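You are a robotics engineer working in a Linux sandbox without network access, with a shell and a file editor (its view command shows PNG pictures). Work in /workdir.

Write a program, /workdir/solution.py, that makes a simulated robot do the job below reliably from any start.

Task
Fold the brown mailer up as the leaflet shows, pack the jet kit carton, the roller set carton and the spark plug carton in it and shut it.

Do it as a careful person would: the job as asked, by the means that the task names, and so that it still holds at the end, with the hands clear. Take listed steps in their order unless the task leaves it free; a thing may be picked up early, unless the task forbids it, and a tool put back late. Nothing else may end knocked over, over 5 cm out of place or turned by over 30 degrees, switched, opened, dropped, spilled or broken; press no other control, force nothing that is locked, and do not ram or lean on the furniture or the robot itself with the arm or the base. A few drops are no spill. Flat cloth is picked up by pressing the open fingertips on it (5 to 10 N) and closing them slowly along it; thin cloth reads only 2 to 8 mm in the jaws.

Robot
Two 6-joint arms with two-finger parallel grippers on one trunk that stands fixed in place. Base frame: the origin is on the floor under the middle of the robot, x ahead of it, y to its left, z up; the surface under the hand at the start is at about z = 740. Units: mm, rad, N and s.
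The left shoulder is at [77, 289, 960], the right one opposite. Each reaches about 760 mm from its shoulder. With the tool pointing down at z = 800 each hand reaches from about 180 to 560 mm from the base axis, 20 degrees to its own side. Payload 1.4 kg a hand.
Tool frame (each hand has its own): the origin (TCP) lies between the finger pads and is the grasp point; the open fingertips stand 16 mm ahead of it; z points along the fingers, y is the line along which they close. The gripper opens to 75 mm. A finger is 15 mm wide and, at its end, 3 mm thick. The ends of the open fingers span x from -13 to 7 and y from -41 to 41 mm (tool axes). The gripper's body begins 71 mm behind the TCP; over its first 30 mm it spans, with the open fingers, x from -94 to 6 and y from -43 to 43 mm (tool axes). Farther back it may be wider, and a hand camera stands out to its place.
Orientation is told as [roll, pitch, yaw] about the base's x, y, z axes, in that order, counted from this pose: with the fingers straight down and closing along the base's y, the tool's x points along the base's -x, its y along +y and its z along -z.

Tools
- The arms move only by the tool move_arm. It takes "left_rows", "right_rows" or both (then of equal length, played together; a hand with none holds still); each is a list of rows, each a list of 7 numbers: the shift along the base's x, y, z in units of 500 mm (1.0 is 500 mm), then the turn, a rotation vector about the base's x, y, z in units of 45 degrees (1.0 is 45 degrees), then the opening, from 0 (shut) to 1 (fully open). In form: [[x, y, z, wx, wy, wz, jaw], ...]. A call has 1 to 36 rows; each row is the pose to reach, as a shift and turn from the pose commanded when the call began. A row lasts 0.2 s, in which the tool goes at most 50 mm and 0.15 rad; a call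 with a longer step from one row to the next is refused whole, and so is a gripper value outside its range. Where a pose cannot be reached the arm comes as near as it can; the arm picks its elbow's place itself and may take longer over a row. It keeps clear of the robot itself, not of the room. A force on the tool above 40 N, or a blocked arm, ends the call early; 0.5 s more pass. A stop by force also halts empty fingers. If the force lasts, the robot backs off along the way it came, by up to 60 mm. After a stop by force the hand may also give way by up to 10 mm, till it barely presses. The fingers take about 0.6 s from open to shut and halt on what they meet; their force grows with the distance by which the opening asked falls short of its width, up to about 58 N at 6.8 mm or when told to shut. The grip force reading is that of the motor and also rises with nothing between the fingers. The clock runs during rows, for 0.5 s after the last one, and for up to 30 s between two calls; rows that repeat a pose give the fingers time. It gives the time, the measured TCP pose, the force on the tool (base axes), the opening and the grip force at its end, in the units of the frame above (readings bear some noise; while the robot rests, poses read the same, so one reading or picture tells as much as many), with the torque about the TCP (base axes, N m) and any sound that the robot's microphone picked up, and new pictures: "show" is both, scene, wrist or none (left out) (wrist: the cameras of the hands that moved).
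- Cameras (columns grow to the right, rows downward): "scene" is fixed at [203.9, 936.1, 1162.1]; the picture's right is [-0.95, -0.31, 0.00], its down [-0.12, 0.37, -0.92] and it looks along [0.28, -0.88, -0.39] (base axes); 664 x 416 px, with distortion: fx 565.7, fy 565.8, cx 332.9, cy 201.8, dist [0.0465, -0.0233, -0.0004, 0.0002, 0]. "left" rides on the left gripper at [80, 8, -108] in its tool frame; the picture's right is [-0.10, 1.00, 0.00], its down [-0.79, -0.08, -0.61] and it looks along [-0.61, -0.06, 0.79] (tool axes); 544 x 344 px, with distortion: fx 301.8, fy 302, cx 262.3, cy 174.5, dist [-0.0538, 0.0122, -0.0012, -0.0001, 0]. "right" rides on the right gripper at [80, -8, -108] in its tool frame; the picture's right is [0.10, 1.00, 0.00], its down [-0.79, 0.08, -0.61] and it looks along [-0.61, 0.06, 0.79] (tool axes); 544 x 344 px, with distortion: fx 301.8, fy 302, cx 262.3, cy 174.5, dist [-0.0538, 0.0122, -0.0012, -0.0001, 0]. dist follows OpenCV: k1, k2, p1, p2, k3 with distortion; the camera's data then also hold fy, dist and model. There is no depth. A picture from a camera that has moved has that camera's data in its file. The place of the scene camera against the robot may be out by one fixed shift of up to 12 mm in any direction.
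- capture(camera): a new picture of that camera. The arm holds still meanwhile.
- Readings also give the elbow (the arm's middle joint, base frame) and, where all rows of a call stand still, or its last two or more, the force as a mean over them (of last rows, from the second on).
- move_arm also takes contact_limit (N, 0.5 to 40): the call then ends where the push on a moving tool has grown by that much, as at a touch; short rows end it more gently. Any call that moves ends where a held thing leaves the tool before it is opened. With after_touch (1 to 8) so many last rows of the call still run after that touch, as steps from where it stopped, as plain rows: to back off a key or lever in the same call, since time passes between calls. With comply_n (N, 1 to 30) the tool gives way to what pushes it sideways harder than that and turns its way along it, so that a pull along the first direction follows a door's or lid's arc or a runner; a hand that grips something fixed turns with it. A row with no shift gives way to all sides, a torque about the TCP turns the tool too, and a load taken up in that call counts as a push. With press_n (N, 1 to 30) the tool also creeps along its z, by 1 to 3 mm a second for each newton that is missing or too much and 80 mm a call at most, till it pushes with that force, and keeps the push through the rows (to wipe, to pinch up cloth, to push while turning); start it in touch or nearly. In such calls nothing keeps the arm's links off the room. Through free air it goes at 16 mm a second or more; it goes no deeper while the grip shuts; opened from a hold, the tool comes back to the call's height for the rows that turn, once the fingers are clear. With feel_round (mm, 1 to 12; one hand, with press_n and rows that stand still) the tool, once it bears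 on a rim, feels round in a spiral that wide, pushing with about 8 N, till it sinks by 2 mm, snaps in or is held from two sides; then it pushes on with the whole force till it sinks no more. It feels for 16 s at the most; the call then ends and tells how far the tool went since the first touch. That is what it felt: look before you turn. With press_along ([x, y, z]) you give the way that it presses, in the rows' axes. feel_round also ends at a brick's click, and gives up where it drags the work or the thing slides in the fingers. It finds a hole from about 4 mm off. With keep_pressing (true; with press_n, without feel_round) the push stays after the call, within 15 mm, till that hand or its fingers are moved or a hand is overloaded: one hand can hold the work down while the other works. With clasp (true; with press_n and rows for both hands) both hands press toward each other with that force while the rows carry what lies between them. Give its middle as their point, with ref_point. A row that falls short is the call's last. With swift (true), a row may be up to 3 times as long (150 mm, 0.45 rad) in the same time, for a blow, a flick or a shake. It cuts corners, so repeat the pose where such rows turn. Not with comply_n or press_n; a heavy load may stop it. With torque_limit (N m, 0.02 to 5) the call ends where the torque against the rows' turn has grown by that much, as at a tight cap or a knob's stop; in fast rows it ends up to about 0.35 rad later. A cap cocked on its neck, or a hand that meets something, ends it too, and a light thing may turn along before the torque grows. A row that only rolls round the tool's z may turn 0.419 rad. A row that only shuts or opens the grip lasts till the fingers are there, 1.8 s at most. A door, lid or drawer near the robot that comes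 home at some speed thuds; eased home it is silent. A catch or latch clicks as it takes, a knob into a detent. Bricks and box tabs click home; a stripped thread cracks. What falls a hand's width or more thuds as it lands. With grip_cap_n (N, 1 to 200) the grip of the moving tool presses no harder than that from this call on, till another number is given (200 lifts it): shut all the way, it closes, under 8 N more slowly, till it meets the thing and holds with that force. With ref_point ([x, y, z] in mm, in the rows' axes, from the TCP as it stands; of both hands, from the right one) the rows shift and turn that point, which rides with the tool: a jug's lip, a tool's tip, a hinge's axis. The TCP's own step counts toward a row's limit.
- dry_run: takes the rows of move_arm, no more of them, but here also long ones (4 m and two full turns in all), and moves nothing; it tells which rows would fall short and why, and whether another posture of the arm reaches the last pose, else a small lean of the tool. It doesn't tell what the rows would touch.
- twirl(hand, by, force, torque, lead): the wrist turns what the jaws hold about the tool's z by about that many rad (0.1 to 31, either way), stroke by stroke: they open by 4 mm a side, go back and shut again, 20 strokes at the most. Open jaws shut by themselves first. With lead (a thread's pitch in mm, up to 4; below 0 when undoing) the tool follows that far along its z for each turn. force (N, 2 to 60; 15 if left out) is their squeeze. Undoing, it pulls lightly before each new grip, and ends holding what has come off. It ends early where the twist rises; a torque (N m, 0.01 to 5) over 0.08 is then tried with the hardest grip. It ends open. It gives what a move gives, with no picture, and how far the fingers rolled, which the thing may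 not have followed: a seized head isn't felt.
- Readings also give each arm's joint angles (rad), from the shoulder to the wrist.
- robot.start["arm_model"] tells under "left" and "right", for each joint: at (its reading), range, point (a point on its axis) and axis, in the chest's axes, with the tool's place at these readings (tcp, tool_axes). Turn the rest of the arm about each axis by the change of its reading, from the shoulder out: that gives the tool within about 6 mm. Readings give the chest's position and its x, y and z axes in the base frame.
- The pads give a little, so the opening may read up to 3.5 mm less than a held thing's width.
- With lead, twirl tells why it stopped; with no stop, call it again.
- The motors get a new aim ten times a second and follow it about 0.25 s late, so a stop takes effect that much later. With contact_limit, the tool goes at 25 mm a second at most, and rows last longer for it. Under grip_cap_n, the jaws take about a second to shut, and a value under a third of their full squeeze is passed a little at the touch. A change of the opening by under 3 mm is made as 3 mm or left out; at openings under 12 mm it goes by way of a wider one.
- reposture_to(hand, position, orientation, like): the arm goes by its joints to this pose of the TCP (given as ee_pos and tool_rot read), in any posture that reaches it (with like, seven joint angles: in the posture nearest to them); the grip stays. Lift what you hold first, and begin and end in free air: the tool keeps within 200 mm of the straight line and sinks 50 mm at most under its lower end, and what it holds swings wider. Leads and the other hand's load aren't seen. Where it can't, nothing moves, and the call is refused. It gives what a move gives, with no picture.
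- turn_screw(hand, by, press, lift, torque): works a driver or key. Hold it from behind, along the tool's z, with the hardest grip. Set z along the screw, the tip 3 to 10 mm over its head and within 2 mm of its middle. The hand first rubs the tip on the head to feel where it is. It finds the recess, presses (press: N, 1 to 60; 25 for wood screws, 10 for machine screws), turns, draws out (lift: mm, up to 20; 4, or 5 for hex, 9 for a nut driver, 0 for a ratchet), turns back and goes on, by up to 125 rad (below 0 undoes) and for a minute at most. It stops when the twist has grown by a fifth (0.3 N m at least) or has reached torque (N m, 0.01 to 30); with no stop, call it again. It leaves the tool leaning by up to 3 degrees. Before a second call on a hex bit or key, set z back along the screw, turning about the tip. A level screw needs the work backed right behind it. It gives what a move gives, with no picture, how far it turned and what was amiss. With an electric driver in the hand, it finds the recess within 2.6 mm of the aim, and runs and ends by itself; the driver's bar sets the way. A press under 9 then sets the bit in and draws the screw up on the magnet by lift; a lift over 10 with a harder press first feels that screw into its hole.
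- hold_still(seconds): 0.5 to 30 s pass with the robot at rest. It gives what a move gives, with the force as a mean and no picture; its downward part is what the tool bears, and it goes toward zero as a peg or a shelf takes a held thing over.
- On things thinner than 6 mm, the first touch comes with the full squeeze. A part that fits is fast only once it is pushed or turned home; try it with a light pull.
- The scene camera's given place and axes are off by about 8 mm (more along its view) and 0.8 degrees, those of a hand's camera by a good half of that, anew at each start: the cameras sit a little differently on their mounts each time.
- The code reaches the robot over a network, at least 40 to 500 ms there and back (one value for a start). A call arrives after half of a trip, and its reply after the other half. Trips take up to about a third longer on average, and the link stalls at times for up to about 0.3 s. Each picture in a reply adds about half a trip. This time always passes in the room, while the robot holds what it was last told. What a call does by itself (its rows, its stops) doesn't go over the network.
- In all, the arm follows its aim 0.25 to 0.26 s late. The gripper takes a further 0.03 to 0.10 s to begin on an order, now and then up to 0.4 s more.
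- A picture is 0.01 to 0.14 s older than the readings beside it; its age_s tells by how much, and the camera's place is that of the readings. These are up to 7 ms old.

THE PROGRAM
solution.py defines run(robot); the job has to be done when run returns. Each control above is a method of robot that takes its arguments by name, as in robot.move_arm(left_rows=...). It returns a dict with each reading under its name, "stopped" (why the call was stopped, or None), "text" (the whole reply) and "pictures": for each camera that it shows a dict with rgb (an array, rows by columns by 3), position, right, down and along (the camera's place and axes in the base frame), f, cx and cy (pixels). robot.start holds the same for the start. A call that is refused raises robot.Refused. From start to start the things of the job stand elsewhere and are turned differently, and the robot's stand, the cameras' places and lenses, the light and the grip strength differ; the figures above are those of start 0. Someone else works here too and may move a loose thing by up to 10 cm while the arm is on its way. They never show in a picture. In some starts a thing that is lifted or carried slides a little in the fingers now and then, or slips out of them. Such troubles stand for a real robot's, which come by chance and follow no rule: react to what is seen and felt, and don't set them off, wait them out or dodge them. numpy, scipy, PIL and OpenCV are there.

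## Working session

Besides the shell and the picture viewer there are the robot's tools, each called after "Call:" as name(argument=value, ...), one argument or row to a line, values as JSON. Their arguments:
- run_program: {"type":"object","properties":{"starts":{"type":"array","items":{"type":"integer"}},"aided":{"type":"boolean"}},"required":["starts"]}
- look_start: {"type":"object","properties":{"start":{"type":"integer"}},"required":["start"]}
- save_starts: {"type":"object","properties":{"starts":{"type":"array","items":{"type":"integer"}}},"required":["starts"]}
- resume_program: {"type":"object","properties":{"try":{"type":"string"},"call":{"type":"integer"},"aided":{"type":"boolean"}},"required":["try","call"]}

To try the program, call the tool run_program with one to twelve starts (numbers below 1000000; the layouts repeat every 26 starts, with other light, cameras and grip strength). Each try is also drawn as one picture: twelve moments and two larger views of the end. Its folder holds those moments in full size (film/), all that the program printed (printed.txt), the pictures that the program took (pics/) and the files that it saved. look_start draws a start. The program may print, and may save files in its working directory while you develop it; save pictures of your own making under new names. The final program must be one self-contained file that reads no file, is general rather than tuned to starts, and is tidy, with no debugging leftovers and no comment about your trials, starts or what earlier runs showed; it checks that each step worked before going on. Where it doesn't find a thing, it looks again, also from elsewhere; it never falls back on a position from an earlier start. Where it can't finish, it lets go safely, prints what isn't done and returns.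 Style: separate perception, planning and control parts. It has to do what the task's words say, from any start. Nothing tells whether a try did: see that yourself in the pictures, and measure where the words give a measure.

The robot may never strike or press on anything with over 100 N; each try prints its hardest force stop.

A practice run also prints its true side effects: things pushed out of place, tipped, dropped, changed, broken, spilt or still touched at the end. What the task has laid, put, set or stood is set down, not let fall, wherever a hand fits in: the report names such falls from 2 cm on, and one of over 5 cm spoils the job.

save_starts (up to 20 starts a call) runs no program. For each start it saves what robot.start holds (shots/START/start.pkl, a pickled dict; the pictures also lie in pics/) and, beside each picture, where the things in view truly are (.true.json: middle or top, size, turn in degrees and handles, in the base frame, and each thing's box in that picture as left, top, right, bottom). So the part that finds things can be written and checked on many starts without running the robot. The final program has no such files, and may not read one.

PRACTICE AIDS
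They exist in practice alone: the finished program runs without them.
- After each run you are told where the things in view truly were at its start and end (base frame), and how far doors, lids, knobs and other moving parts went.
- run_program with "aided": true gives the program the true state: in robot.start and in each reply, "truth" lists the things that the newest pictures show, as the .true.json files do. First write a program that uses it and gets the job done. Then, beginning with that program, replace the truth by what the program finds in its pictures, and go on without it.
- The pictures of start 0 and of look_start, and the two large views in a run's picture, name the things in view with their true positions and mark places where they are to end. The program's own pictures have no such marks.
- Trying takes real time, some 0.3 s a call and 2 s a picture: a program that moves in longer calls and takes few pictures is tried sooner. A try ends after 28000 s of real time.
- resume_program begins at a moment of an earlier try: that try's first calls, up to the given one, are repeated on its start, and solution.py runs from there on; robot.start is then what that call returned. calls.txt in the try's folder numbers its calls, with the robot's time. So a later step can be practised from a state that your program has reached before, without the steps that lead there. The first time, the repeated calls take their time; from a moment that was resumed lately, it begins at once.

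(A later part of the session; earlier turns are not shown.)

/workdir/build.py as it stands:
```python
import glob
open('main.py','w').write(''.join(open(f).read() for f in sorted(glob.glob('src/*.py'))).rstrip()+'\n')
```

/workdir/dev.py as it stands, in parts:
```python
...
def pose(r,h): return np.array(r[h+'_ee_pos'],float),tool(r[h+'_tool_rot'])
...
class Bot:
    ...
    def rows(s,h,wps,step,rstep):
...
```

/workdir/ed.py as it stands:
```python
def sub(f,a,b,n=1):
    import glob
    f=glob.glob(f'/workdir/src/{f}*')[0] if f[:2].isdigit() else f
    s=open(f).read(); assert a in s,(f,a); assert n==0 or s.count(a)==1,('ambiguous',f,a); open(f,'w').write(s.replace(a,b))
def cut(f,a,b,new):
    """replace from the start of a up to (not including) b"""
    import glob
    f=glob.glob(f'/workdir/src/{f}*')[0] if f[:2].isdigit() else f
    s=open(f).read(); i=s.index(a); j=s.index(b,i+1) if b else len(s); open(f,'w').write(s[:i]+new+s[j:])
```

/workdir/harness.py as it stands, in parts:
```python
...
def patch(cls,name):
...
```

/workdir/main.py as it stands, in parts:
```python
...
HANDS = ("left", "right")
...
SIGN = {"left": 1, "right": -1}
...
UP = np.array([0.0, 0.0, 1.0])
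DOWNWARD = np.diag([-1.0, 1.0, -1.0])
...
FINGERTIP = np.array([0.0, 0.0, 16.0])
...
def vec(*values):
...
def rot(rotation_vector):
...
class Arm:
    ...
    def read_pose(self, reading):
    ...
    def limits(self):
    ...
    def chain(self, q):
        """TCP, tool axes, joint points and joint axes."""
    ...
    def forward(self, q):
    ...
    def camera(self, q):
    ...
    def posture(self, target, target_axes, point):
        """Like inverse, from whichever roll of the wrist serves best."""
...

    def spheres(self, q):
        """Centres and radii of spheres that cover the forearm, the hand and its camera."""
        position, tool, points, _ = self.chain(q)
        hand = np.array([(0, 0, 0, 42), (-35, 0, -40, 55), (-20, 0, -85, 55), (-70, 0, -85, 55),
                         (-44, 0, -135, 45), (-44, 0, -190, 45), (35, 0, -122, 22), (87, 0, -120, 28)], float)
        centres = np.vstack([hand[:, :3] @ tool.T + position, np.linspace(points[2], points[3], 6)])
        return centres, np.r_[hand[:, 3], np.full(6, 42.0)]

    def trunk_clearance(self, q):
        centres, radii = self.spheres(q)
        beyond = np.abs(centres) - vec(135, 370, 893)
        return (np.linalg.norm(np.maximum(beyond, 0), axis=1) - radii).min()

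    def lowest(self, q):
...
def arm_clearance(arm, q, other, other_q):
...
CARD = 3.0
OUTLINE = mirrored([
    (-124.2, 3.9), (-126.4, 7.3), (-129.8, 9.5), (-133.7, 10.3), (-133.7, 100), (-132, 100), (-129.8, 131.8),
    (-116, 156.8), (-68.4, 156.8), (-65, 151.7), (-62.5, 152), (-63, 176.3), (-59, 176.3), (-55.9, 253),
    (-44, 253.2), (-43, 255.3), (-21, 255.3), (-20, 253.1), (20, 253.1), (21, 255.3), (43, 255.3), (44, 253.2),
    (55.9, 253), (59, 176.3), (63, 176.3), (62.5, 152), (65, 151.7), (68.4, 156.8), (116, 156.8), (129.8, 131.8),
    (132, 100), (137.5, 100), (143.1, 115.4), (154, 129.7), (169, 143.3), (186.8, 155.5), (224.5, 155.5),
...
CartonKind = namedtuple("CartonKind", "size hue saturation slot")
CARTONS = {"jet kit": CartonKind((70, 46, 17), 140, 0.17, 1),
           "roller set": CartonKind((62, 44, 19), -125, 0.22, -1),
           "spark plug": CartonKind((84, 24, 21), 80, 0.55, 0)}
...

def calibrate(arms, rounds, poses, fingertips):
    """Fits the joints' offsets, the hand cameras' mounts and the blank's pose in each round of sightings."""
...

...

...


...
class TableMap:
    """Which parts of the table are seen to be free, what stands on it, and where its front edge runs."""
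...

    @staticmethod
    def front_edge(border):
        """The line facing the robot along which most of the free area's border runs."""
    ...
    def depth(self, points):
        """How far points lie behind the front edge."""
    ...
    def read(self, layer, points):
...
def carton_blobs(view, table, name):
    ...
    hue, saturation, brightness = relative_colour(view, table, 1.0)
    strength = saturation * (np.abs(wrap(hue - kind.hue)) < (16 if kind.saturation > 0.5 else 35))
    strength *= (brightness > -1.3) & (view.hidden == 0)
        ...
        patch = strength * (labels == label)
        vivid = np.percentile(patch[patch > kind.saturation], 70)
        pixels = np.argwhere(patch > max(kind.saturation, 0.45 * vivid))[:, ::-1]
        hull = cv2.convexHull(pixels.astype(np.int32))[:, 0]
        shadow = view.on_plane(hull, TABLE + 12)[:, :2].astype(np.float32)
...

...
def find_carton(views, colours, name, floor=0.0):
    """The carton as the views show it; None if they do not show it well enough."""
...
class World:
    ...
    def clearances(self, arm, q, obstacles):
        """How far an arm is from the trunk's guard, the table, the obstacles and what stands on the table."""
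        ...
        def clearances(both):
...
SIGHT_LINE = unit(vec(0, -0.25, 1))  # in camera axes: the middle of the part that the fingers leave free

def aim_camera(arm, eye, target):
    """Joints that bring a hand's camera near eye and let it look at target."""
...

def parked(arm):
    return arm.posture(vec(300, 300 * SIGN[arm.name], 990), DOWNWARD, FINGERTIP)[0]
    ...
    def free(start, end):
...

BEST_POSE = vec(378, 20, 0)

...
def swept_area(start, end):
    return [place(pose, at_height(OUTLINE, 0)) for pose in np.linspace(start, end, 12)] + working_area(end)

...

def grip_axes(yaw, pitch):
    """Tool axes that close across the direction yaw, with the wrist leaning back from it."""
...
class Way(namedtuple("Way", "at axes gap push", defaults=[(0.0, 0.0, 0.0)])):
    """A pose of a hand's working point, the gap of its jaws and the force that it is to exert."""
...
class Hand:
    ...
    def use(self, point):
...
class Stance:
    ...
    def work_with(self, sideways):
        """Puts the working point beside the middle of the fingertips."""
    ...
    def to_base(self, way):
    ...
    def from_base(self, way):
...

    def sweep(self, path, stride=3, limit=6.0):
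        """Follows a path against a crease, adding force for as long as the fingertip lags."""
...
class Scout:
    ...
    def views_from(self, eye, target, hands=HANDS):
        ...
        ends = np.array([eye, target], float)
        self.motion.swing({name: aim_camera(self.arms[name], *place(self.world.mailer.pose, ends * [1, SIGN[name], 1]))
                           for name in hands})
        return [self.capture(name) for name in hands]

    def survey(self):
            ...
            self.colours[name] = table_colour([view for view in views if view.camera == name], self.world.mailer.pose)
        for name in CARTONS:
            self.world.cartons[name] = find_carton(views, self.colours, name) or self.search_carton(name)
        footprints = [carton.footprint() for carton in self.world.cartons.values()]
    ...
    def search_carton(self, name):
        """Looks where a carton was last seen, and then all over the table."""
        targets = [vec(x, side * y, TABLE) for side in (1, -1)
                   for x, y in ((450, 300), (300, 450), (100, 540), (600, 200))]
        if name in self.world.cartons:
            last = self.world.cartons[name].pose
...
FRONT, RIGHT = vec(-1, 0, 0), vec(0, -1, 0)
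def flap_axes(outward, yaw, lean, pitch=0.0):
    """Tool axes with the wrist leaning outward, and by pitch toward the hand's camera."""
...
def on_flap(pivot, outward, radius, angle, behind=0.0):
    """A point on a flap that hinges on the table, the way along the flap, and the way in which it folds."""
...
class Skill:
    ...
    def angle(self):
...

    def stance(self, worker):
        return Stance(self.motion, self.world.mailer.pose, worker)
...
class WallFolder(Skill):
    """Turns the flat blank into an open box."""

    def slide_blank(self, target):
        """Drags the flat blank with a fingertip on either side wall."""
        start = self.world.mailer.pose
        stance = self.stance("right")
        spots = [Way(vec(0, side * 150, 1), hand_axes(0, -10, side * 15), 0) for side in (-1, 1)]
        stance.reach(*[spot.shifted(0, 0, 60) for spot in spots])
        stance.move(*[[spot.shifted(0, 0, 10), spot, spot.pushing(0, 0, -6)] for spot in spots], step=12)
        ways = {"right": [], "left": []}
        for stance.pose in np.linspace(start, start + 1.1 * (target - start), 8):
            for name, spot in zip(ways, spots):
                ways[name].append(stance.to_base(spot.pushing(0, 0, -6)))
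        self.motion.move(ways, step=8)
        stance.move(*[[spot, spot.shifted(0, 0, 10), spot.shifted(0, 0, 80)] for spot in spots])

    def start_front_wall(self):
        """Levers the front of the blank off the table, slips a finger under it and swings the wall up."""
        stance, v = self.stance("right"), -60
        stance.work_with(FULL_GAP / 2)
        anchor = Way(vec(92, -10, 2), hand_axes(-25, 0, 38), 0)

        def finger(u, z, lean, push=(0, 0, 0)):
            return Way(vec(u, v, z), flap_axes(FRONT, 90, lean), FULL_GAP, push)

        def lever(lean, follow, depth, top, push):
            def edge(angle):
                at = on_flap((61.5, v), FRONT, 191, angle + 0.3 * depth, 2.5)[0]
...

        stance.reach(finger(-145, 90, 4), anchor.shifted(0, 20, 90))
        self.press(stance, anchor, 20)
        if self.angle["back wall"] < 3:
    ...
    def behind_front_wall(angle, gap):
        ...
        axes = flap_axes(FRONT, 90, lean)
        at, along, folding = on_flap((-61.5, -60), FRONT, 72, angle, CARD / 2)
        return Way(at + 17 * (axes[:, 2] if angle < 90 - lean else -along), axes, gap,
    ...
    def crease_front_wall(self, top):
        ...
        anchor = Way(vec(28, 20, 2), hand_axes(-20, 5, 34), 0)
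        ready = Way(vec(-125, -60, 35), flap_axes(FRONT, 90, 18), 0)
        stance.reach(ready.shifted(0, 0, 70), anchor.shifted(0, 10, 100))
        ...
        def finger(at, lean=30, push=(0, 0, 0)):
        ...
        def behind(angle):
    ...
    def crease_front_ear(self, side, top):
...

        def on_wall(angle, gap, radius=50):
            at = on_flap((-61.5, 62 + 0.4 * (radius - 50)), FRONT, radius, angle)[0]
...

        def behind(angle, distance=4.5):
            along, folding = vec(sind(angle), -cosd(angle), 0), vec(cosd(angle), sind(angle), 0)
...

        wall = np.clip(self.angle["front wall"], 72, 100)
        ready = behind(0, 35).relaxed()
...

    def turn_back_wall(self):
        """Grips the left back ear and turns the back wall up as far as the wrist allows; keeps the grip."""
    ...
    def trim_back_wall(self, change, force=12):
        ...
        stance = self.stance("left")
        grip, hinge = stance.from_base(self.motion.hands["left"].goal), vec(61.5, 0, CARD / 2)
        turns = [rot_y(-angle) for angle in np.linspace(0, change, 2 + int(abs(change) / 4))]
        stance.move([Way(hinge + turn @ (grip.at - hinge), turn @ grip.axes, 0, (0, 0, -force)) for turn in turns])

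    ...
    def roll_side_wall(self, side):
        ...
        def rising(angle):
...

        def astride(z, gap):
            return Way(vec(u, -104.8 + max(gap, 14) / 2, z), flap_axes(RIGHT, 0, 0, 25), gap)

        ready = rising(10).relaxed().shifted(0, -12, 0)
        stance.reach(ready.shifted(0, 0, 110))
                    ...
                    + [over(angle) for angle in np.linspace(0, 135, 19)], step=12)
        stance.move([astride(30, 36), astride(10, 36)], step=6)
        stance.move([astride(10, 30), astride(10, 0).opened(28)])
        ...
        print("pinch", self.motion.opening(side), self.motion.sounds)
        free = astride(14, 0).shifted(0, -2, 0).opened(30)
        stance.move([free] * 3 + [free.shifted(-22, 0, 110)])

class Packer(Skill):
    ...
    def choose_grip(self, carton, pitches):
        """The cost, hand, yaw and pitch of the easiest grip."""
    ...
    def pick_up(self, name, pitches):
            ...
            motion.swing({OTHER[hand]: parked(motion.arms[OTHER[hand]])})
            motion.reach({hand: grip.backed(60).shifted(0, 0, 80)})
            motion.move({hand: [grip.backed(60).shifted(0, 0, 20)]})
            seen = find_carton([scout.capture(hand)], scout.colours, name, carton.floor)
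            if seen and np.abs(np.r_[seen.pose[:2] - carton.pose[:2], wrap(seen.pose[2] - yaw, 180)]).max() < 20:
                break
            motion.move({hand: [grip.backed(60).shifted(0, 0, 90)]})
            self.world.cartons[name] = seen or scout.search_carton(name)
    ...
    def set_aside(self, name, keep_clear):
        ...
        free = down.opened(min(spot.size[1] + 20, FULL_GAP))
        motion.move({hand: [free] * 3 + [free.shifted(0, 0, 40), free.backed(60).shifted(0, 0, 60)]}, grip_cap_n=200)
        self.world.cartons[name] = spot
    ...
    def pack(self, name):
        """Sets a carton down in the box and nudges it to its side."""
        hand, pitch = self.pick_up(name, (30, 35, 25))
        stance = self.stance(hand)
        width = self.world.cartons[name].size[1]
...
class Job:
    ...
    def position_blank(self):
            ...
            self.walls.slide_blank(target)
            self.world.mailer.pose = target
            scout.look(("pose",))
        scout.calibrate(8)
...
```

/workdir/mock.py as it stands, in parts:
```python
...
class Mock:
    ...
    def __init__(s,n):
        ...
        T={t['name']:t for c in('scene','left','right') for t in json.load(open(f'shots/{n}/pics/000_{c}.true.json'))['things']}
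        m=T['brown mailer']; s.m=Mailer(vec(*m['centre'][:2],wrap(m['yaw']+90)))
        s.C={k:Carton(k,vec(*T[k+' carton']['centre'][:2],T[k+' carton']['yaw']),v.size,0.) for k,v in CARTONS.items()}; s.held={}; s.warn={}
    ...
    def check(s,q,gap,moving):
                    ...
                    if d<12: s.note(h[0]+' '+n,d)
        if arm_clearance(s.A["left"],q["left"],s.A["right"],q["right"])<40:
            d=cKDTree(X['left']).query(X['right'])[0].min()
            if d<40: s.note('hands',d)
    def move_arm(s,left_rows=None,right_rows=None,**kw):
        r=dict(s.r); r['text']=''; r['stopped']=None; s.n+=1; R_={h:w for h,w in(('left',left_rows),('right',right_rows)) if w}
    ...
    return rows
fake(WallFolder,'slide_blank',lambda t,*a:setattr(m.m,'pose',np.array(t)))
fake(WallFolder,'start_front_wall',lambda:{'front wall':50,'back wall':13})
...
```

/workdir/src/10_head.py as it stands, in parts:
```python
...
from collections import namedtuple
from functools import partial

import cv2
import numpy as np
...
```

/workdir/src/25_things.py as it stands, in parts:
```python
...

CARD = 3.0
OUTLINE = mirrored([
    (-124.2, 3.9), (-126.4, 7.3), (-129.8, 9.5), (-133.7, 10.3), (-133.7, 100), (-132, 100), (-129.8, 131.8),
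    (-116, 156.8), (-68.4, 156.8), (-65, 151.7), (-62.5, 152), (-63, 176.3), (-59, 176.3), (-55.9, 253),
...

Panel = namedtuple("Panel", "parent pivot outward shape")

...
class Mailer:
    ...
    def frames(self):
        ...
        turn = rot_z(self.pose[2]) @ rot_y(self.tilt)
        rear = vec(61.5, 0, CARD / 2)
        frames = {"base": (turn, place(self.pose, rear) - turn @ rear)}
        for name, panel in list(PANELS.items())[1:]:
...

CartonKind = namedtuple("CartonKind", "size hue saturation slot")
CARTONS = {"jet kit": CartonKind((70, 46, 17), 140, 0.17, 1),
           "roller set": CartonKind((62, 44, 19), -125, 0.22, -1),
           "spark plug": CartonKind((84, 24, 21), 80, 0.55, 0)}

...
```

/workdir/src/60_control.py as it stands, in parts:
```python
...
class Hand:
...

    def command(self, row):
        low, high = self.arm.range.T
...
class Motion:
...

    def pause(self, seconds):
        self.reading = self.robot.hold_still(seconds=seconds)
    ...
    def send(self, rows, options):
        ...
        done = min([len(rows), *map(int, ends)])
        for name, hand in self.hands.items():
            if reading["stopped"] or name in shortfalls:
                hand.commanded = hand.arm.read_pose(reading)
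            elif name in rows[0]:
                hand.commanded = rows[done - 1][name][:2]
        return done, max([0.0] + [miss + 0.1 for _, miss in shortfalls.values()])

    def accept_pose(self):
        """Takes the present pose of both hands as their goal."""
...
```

```bash
cd /workdir && python3 - <<'EOF'
from ed import *
sub('25','CartonKind((84, 24, 21), 80, 0.55, 0)','CartonKind((84, 24, 21), (63, 100), 0.27, 0)')
sub('25','140, 0.17, 1)','(105, 175), 0.17, 1)'); sub('25','-125, 0.22, -1)','(-160, -90), 0.22, -1)'); sub('25','"size hue saturation slot"','"size hues saturation slot"')
sub('35','saturation * (np.abs(wrap(hue - kind.hue)) < (16 if kind.saturation > 0.5 else 35))','saturation * (hue > kind.hues[0]) * (hue < kind.hues[1])')
sub('35','''        vivid = np.percentile(patch[patch > kind.saturation], 70)
        pixels = np.argwhere(patch > max(kind.saturation, 0.45 * vivid))[:, ::-1]
''','''        pale, vivid = np.percentile(patch[patch > kind.saturation], (30, 70))
        pixels = np.argwhere(patch > max(kind.saturation, min(0.65 * pale, 0.45 * vivid)))[:, ::-1]
''')
cut('20','    def spheres(','    def trunk_clearance','''    def spheres(self, q):
        """Centres and radii of spheres that cover the hand, its camera, the wrist and the forearm."""
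        position, tool, points, _ = self.chain(q)
        hand = np.array([(0, 0, 0, 42), (-35, 0, -40, 55), (-20, 0, -85, 55), (-70, 0, -85, 55),
                         (-44, 0, -135, 45), (-44, 0, -190, 45), (35, 0, -122, 22), (87, 0, -120, 28)], float)
        centres = np.vstack([hand[:, :3] @ tool.T + position, points[4], np.linspace(points[3], points[2], 6)])
        return centres, np.r_[hand[:, 3], 50, 42, 42, 42, 50, 75, 105]

''')
sub('20','''        centres, radii = self.spheres(q)
        beyond = np.abs(centres) - vec(135, 370, 893)
        return (np.linalg.norm(np.maximum(beyond, 0), axis=1) - radii).min()
''','''        centres, radii = self.spheres(q)
        beyond = np.abs(centres) - vec(135, 370, 893)
        return (np.linalg.norm(np.maximum(beyond, 0), axis=1) - radii)[:-2].min()
''')
# shortfall rule
cut('60','''        for name, hand in self.hands.items():
            if reading["stopped"] or name in shortfalls''','''        return done, max(''','''        for name, hand in self.hands.items():
            if reading["stopped"]:
                hand.commanded = hand.arm.read_pose(reading)
            elif name in rows[0]:
                hand.commanded = rows[done - 1][name][:2]
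                if name in shortfalls:
                    hand.fall_short(reading, shortfalls[name][1])
''')
sub('60','''    def command(self, row):''','''    def fall_short(self, reading, distance):
        """Takes the commanded pose back toward the measured one."""
        (position, tool), (told, told_tool) = self.arm.read_pose(reading), self.commanded
        share = min(1.0, (distance + 1) / (np.linalg.norm(position - told) + 1))
        self.commanded = told + share * (position - told), rot(share * rotvec(tool @ told_tool.T)) @ told_tool

    def command(self, row):''')
sub('60','''    def pause(self, seconds):''','''    def lag(self, name):
        return self.hands[name].goal.at - self.where(name).at

    def sweep(self, paths, stride=3, limit=6.0):
        """Follows paths against a resistance, adding force for as long as a fingertip lags."""
        extra = dict.fromkeys(paths, np.zeros(3))
        for i in range(0, max(map(len, paths.values())), stride):
            for skipped in (0, -1, -1):
                self.move({name: [way.pushing(*(extra[name] + way.push)) for way in path[i:i + stride][skipped:]]
                           for name, path in paths.items()}, step=8)
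                for name in paths:
                    wanted = extra[name] + 0.15 * self.lag(name)
                    extra[name] = unit(wanted) * min(limit, np.linalg.norm(wanted))
                if max(np.linalg.norm(self.lag(name)) for name in paths) < 5:
                    break

    def pause(self, seconds):''')
cut('70','    def sweep(self','# =====','''    def sweep(self, path, **options):
        self.motion.sweep({self.worker: [self.to_base(way) for way in path]}, **options)

    def follow_holder(self):
        """Allows for the way that the gripping hand has taken the mailer off its place."""
        self.pose[:2] -= self.motion.lag(self.holder)[:2]


''')
# camera aiming and search
cut('50','def aim_camera','def parked','''def aim_camera(arm, world, eye, target):
    """Joints that bring a hand's camera near eye and let it look at target."""
    obstacles = world.obstacles()

    def misses(q):
        position, axes = arm.camera(q)
        return np.r_[position - eye, 600 * (axes @ SIGHT_LINE - unit(target - position)),
                     60 * (arm.forward(q)[1][:, 2] + UP), 10 * q[5],
                     5 * np.minimum(world.clearances(arm, q, obstacles) - 25, 0)]

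    low, high = arm.limits()
    seed = arm.posture(eye + vec(80, 0, -124), DOWNWARD, FINGERTIP)[0]
    return least_squares(misses, np.clip(seed, low + 0.06, high - 0.06), bounds=(low + 0.05, high - 0.05),
                         ftol=1e-3, diff_step=3e-3).x


''')
sub('50','''def grip_axes(yaw, pitch):''','''def easy_axes(arm, point):
    """Tool axes in which an arm reaches a point on the table most easily."""
    reach = (point - arm.points[0])[:2]
    return grip_axes(np.degrees(np.arctan2(reach[1], reach[0])), np.interp(np.linalg.norm(reach), [380, 620], [0, 48]))


def drag_spots(arms, world, start, end):
    """For each hand, a point of the blank that it can press on from start to end; None if there is none."""
    half = [(0, 150), (0, 220), (98, 128), (-98, 128), (-100, 60), (0, 60), (195, 120)]
    options = {name: [] for name in arms}
    for (name, arm), spot in product(arms.items(), at_height(mirrored(half), 1)):
        track = np.array([place(pose, spot) for pose in np.linspace(start, end, 3)])
        postures, misses = zip(*[arm.posture(point, easy_axes(arm, point), FINGERTIP) for point in track])
        trunk, _, _, room = np.min([world.clearances(arm, q, track) for q in postures], 0)
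        if max(misses) < 1 and trunk > 30 and room > 15 and world.table.depth(track).min() > 20:
            options[name].append((spot, postures))
    pairs = [(left, right) for (left, left_qs), (right, right_qs) in product(*options.values())
             if min(map(arm_clearance, [arms["left"]] * 3, left_qs, [arms["right"]] * 3, right_qs)) > 20]
    if not pairs:
        return None
    return dict(zip(arms, min(pairs, key=lambda pair: abs(np.linalg.norm(pair[0] - pair[1]) - 300)
                              + 0.2 * np.linalg.norm(pair[0] + pair[1]))))


def grip_axes(yaw, pitch):''')
sub('10','from functools import partial\n','from functools import partial\nfrom itertools import product\n')
sub('70','''        self.motion.swing({name: aim_camera(self.arms[name], *place(self.world.mailer.pose, ends * [1, SIGN[name], 1]))
                           for name in hands})
''','''        self.motion.swing({name: aim_camera(self.arms[name], self.world,
                                            *place(self.world.mailer.pose, ends * [1, SIGN[name], 1]))
                           for name in hands})
''')
sub('70','aim_camera(arm, eye, target)','aim_camera(arm, self.world, eye, target)')
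cut('70','''        for name in CARTONS:
            self.world.cartons[name] = find''','    def calibrate','''        found = {name: find_carton(views, self.colours, name) for name in CARTONS}
        footprints = [carton.footprint() for carton in found.values() if carton]
        self.world.table = TableMap(views, self.colours, footprints + [footprint(self.world.mailer.pose)])
        self.world.cartons = {name: found[name] or self.search_carton(name) for name in CARTONS}

''')
sub('25','''Panel = namedtuple(''','''
def footprint(pose):
    return place(pose, at_height(OUTLINE, 0))


Panel = namedtuple(''')
sub('50','[place(pose, at_height(OUTLINE, 0)) for pose in np.linspace(start, end, 12)]','[footprint(pose) for pose in np.linspace(start, end, 12)]')
sub('70','''                   for x, y in ((450, 300), (300, 450), (100, 540), (600, 200))]
''','''                   for x, y in ((450, 280), (320, 400), (100, 520), (600, 200))]
        targets = [target for target in targets if self.world.table.read(self.world.table.support, target) > 0]
''')
cut('80','    def slide_blank','    def start_front_wall','''    def slide_blank(self, target):
        """Drags the flat blank toward a pose with one fingertip of either hand."""
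        motion, start = self.motion, self.world.mailer.pose
        for share in (1, 0.6, 0.3, 0.15):
            end = start + share * (target - start)
            spots = drag_spots(motion.arms, self.world, start, end)
            if spots:
                break
        else:
            raise Trouble("the blank lies out of reach")
        paths = {}
        for name, spot in spots.items():
            motion.hands[name].use(FINGERTIP)
            track = np.array([place(pose, spot) for pose in np.linspace(start, end, 9)])
            paths[name] = [Way(point, easy_axes(motion.arms[name], point), 0, 2.2 * heading - 5 * UP)
                           for point, heading in zip(track, unit(np.gradient(track, axis=0)))]
        firsts = {name: path[0].relaxed() for name, path in paths.items()}
        motion.reach({name: way.shifted(0, 0, 60) for name, way in firsts.items()})
        motion.move({name: [way.shifted(0, 0, 10), way, way.pushing(0, 0, -5)] for name, way in firsts.items()}, 12)
        motion.sweep(paths)
        lasts = {name: motion.where(name).opened(0) for name in HANDS}
        motion.move({name: [way.pushing(0, 0, -5), way, way.shifted(0, 0, 80)] for name, way in lasts.items()})
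        self.world.mailer.pose = end

''')
sub('90','''            self.world.mailer.pose = target
''','')
sub('80','stance, v = self.stance("right"), -60','stance, v = self.stance("right"), self.LEVER_V')
sub('80','on_flap((-61.5, -60), FRONT, 72','on_flap((-61.5, self.LEVER_V), FRONT, 72')
sub('80','''    @staticmethod
    def behind_front_wall(angle, gap):''','''    def behind_front_wall(self, angle, gap):''')
sub('80','''    """Turns the flat blank into an open box."""
''','''    """Turns the flat blank into an open box."""

    LEVER_V = -72
''')
sub('80','''        stance.reach(finger(-145, 90, 4), anchor.shifted(0, 20, 90))
''','''        stance.reach(finger(-150, 60, 4).shifted(0, -30, 0), anchor.shifted(0, 20, 90))
''')
cut('80','        def on_wall(angle, gap, radius=50):','        def behind(angle, distance=4.5)','''        def on_wall(tilt, angle, gap=0, radius=50):
            at = on_flap((-61.5, 62 + 0.4 * (radius - 50)), FRONT, radius, angle)[0]
            return Way(REAR + rot_y(tilt) @ (at - REAR), rot_y(tilt + angle - 90) @ hand_axes(-90, 0, 22), gap)

''')
cut('80','        wall = np.clip(self.angle["front wall"], 72, 100)','    def turn_back_wall','''        tilt, wall = self.world.mailer.tilt, self.angle["front wall"]
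        ready = behind(0, 35).relaxed()
        stance.reach(ready.shifted(0, 0, 100), on_wall(tilt, wall, 38, 115))
        stance.move([ready], [on_wall(tilt, wall, 38)], step=20)
        stance.move(hold=[on_wall(tilt, wall)] * 4 + [on_wall(0, 85), on_wall(0, 85).pushing(0, 0, -8)], step=8)
        lifted = [stance.to_base(way) for way in [on_wall(0, 88), on_wall(tilt, 90)] + [on_wall(tilt, 88, 38)] * 3
                  + [on_wall(tilt, 88, 38, 115)]]
        stance.follow_holder()
        stance.sweep([behind(angle) for angle in np.linspace(0, top, 20)], stride=4, limit=4)
        self.motion.pause(7)
        back = [behind(angle).relaxed() for angle in np.linspace(top, 60, 8)]
        stance.move(back, step=10)
        stance.move([back[-1].shifted(0, 0, 100)])
        self.motion.move({stance.holder: lifted}, step=15)

''')
sub('25','''        rear = vec(61.5, 0, CARD / 2)
        frames = {"base": (turn, place(self.pose, rear) - turn @ rear)}''','''        frames = {"base": (turn, place(self.pose, REAR) - turn @ REAR)}''')
sub('25','CARD = 3.0\n','CARD = 3.0\nREAR = vec(61.5, 0, CARD / 2)  # the middle of the crease between base and back wall\n')
sub('80','''        grip, hinge = stance.from_base(self.motion.hands["left"].goal), vec(61.5, 0, CARD / 2)''','''        grip = stance.from_base(self.motion.hands["left"].goal)''')
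sub('80','Way(hinge + turn @ (grip.at - hinge)','Way(REAR + turn @ (grip.at - REAR)')
cut('80','        def astride(z, gap):\n            return Way(vec(u, -104.8','        ready = rising(10)','''        def astride(z, gap, lean=0):
            v = -104.8 + max(gap, 14) / 2 - (75 - z) * sind(lean) * gap / 36
            return Way(vec(u, v, z), flap_axes(RIGHT, 0, -lean, 25), gap)

''')
cut('80','        stance.move([astride(30, 36), astride(10, 36)], step=6)','        free = astride(14','''        stance.move([astride(30, 36), astride(10, 36, 5)], step=6)
        self.motion.sounds = ""
        for gap in (28, 20, 14):
            stance.move([astride(10, gap + 4, 5), astride(10, gap, 5)])
        for force in (10, 10, 30, 200):
            stance.move([astride(10, 0, 5)] * 4, grip_cap_n=force)
            if "click" in self.motion.sounds:
                break
        print("pinch", force, self.motion.opening(side), self.motion.sounds)
''')
sub('80','[free] * 3 + [free.shifted(-22, 0, 110)])','[free] * 3 + [free.shifted(-22, 0, 110)], grip_cap_n=200)')
sub('85','''            motion.reach({hand: grip.backed(60).shifted(0, 0, 80)})
            motion.move({hand: [grip.backed(60).shifted(0, 0, 20)]})
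''','''            motion.hands[hand].use(FINGERTIP)
            motion.reach({hand: grip.shifted(0, 0, 100)})
            motion.move({hand: [grip.backed(10).shifted(0, 0, 40)]})
''')
sub('85','[grip.backed(60).shifted(0, 0, 90)]','[grip.shifted(0, 0, 100)]')
sub('85','[free.shifted(0, 0, 40), free.backed(60).shifted(0, 0, 60)]','[free.shifted(0, 0, 30), free.backed(10).shifted(0, 0, 45)]')
sub('85','''        hand, pitch = self.pick_up(name, (30, 35, 25))
''','''        pitches = (30, 35, 25)
        if self.choose_grip(self.world.cartons[name], pitches)[0] > 2.5:
            self.set_aside(name, [footprint(self.world.mailer.pose)])
        hand, pitch = self.pick_up(name, pitches)
''')
sub('mock.py',"lambda t,*a:setattr(m.m,'pose',np.array(t))","lambda *a:setattr(m.m,'pose',H.OPT['job'].world.mailer.pose.copy())")
sub('mock.py',"        m=T['brown mailer'];","        T.setdefault('spark plug carton',dict(centre=[330,-330],yaw=20)); T.setdefault('jet kit carton',dict(centre=[330,450],yaw=70)); m=T['brown mailer'];")
cut('mock.py','        if arm_clearance(s.A["left"]','    def move_arm','''        d=arm_clearance(s.A["left"],q["left"],s.A["right"],q["right"])
        if d<12: s.note('arms',d)
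''')
EOF
cat > mockall.sh <<'EOF'
python3 build.py; for n in "$@"; do echo $n; done | xargs -P2 -I{} sh -c 'python3 mock.py {} > tmp/mock{}.txt 2>&1'; for n in "$@"; do echo "== $n $(grep '^cal' tmp/m$n/detail.txt | tail -1 | cut -d']' -f1| cut -c5-) g$(grep -c '^grip' tmp/m$n/detail.txt)" $(cat tmp/mock$n.txt | grep -v "^t \|${SKIP:-xxx}" | cut -c1-200); done | cut -c1-500
EOF
sh mockall.sh 0 2
```

```text
== 0 [376.9  20.1   0.  g3 ALL DONE start_front_wall:1350 r trunk 35 crease_front_wall:1374 r trunk 28 crease_front_wall:1375 r trunk 38 crease_front_ear:1434 arms -8 crease_front_ear:1437 arms 6 turn_back_wall:1457 l trunk 37 start_side_wall:1528 l trunk 37
== 2 [377.2  20.1  -2.  g5 ALL DONE lever:1337 arms 12 lever:1340 arms 12 start_front_wall:1350 r trunk 34 crease_front_wall:1372 r trunk 40 crease_front_wall:1374 r trunk 27 crease_front_wall:1375 r trunk 38 crease_front_ear:1434 arms -7 crease_front_ear:1437 arms 6 turn_back_wall:1457 l trunk 39 start_side_wall:1528 l trunk 39
```

```bash
cd /workdir && python3 - <<'EOF'
from ed import *
sub('80','ready = Way(vec(-125, -60, 35), flap_axes(FRONT, 90, 18), 0)','ready = Way(vec(-125, self.LEVER_V, 35), flap_axes(FRONT, 90, 12), 0)')
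sub('50','BEST_POSE = vec(378, 20, 0)','BEST_POSE = vec(386, 10, 1)')
EOF
SKIP='crease_front_ear.*arms' sh mockall.sh 0 1 2 3 4 5 6 7 8 9 10 11 12 13 14 15 16 17 18 19 20 21 22 23 24 25
```

```text
== 0 [385.   24.9  -1.  g3 ALL DONE
== 1 [385.   10.4   1.  g5 ALL DONE
== 2 [379.2  10.2  -1.  g5 ALL DONE start_front_wall:1350 r trunk 36 crease_front_wall:1374 r trunk 40
== 3 [385.    9.8   1.  g4 ALL DONE pick_up:1601 r trunk 37 pick_up:1602 r trunk 29 pick_up:1614 r trunk 31 pick_up:1615 r trunk 31 pick_up:1619 r trunk 31
== 4 [385.   54.3  -1.  g4 ALL DONE lever:1337 arms -2 lever:1340 arms -1 crease_wing:1738 r ik -2 crease_wing:1741 r ik -2
== 5 [391.3 -35.7   4.9 g5 ALL DONE pick_up:1602 l ik -5; r trunk 40 pick_up:1614 l ik -5; r trunk 27 pick_up:1615 l ik -4; r trunk 27 pick_up:1619 l ik -5; r trunk 30 crease_wing:1738 l ik -4 crease_wing:1741 l ik -4 crease_wing:1735 r ik -5
== 6 [384.8  39.7  -1.  g3 ALL DONE lever:1337 arms 5 lever:1340 arms 5
== 7 [384.9  -4.8   1.  g3 ALL DONE views_from:1160 arms 12
== 8 [384.9 -34.8   1.  g3 ALL DONE pick_up:1602 r trunk 30 pick_up:1614 r trunk 35 pick_up:1615 r trunk 35 pick_up:1619 r trunk 35
== 9 [384.9  10.1   1.  g4 ALL DONE pick_up:1601 r trunk 38 pick_up:1602 r trunk 28 pick_up:1614 r trunk 33 pick_up:1615 r trunk 33 pick_up:1619 r trunk 33
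== 10 [397.2 -95.2   9.  g4 ALL DONE slide_blank:1315 arms 10 crease_front_ear:1429 l ik -13 turn_back_wall:1452 l ik -2 crease_wing:1737 l ik -13; r ik -7 crease_wing:1738 l ik -14 crease_wing:1741 l ik -14 crease_wing:1742 l ik -6 crease_wing:1735 r ik -14 shut:1772 r ik -3
== 11 [385.   24.9   1.  g4 ALL DONE pick_up:1601 r trunk 39 pick_up:1602 r trunk 29 pick_up:1614 r trunk 33 pick_up:1615 r trunk 33 pick_up:1619 r trunk 33
== 12 [384.9  10.2   1.  g3 ALL DONE
== 13 [384.9  10.    1.  g4 ALL DONE
== 14 [384.8  24.7   1.  g3 ALL DONE
== 15 [384.9 -34.8   1.  g3 ALL DONE
== 16 [385.1  25.1   1.  g4 ALL DONE views_from:1160 l trunk 38
== 17 [384.9   9.9   1.  g4 ALL DONE pick_up:1602 r trunk 36 pick_up:1614 r trunk 40 pick_up:1615 r trunk 40 pick_up:1619 r trunk 40
== 18 [385.   24.9   1.  g4 ALL DONE
== 19 [384.7  54.8   1.  g3 ALL DONE lever:1337 arms 5 lever:1340 arms 6 turn_back_wall:1457 l trunk 39 start_side_wall:1528 l trunk 39
== 20 [385.  10.   1. g4 ALL DONE
== 21 [384.8  24.9   1.  g3 ALL DONE
== 22 [385.1  10.1   1.  g4 ALL DONE
== 23 [385.2  10.1   1.  g5 ALL DONE views_from:1160 l trunk 29
== 24 [384.9  25.6   1.  g4 ALL DONE views_from:1160 l trunk 35 pick_up:1602 l trunk 30; r trunk 29 pick_up:1614 l trunk 32; r trunk 33 pick_up:1615 l trunk 32; r trunk 33 pick_up:1619 l trunk 32; r trunk 33 pick_up:1601 r trunk 39
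== 25 [385.   -4.6  -1.  g3 ALL DONE pick_up:1601 r right wing 9
```

```bash
cd /workdir && python3 - <<'EOF'
from ed import *
sub('80','stance, v = self.stance("right"), self.LEVER_V','stance, v = self.stance(self.near_side()), self.LEVER_V')
sub('80','''        stance = self.stance("right")
        stance.work_with(-3)''','''        stance = self.stance(self.near_side())
        stance.work_with(-3)''')
sub('80','''    def stance(self, worker):''','''    def near_side(self):
        return "left" if self.world.mailer.pose[1] > 0 else "right"

    def stance(self, worker):''')
sub('50','BEST_POSE = vec(386, 10, 1)','BEST_POSE = vec(386, 0, 0)')
EOF
SKIP='crease_front_ear.*arms' sh mockall.sh 0 19 4 12
```

```text
== 0 [384.8  30.4   0.  g3 ALL DONE
== 19 [384.7  44.9   0.1 g3 ALL DONE
== 4 [384.9  -0.   -0.  g5 ALL DONE
== 12 [384.9  15.3   0.  g3 ALL DONE
```

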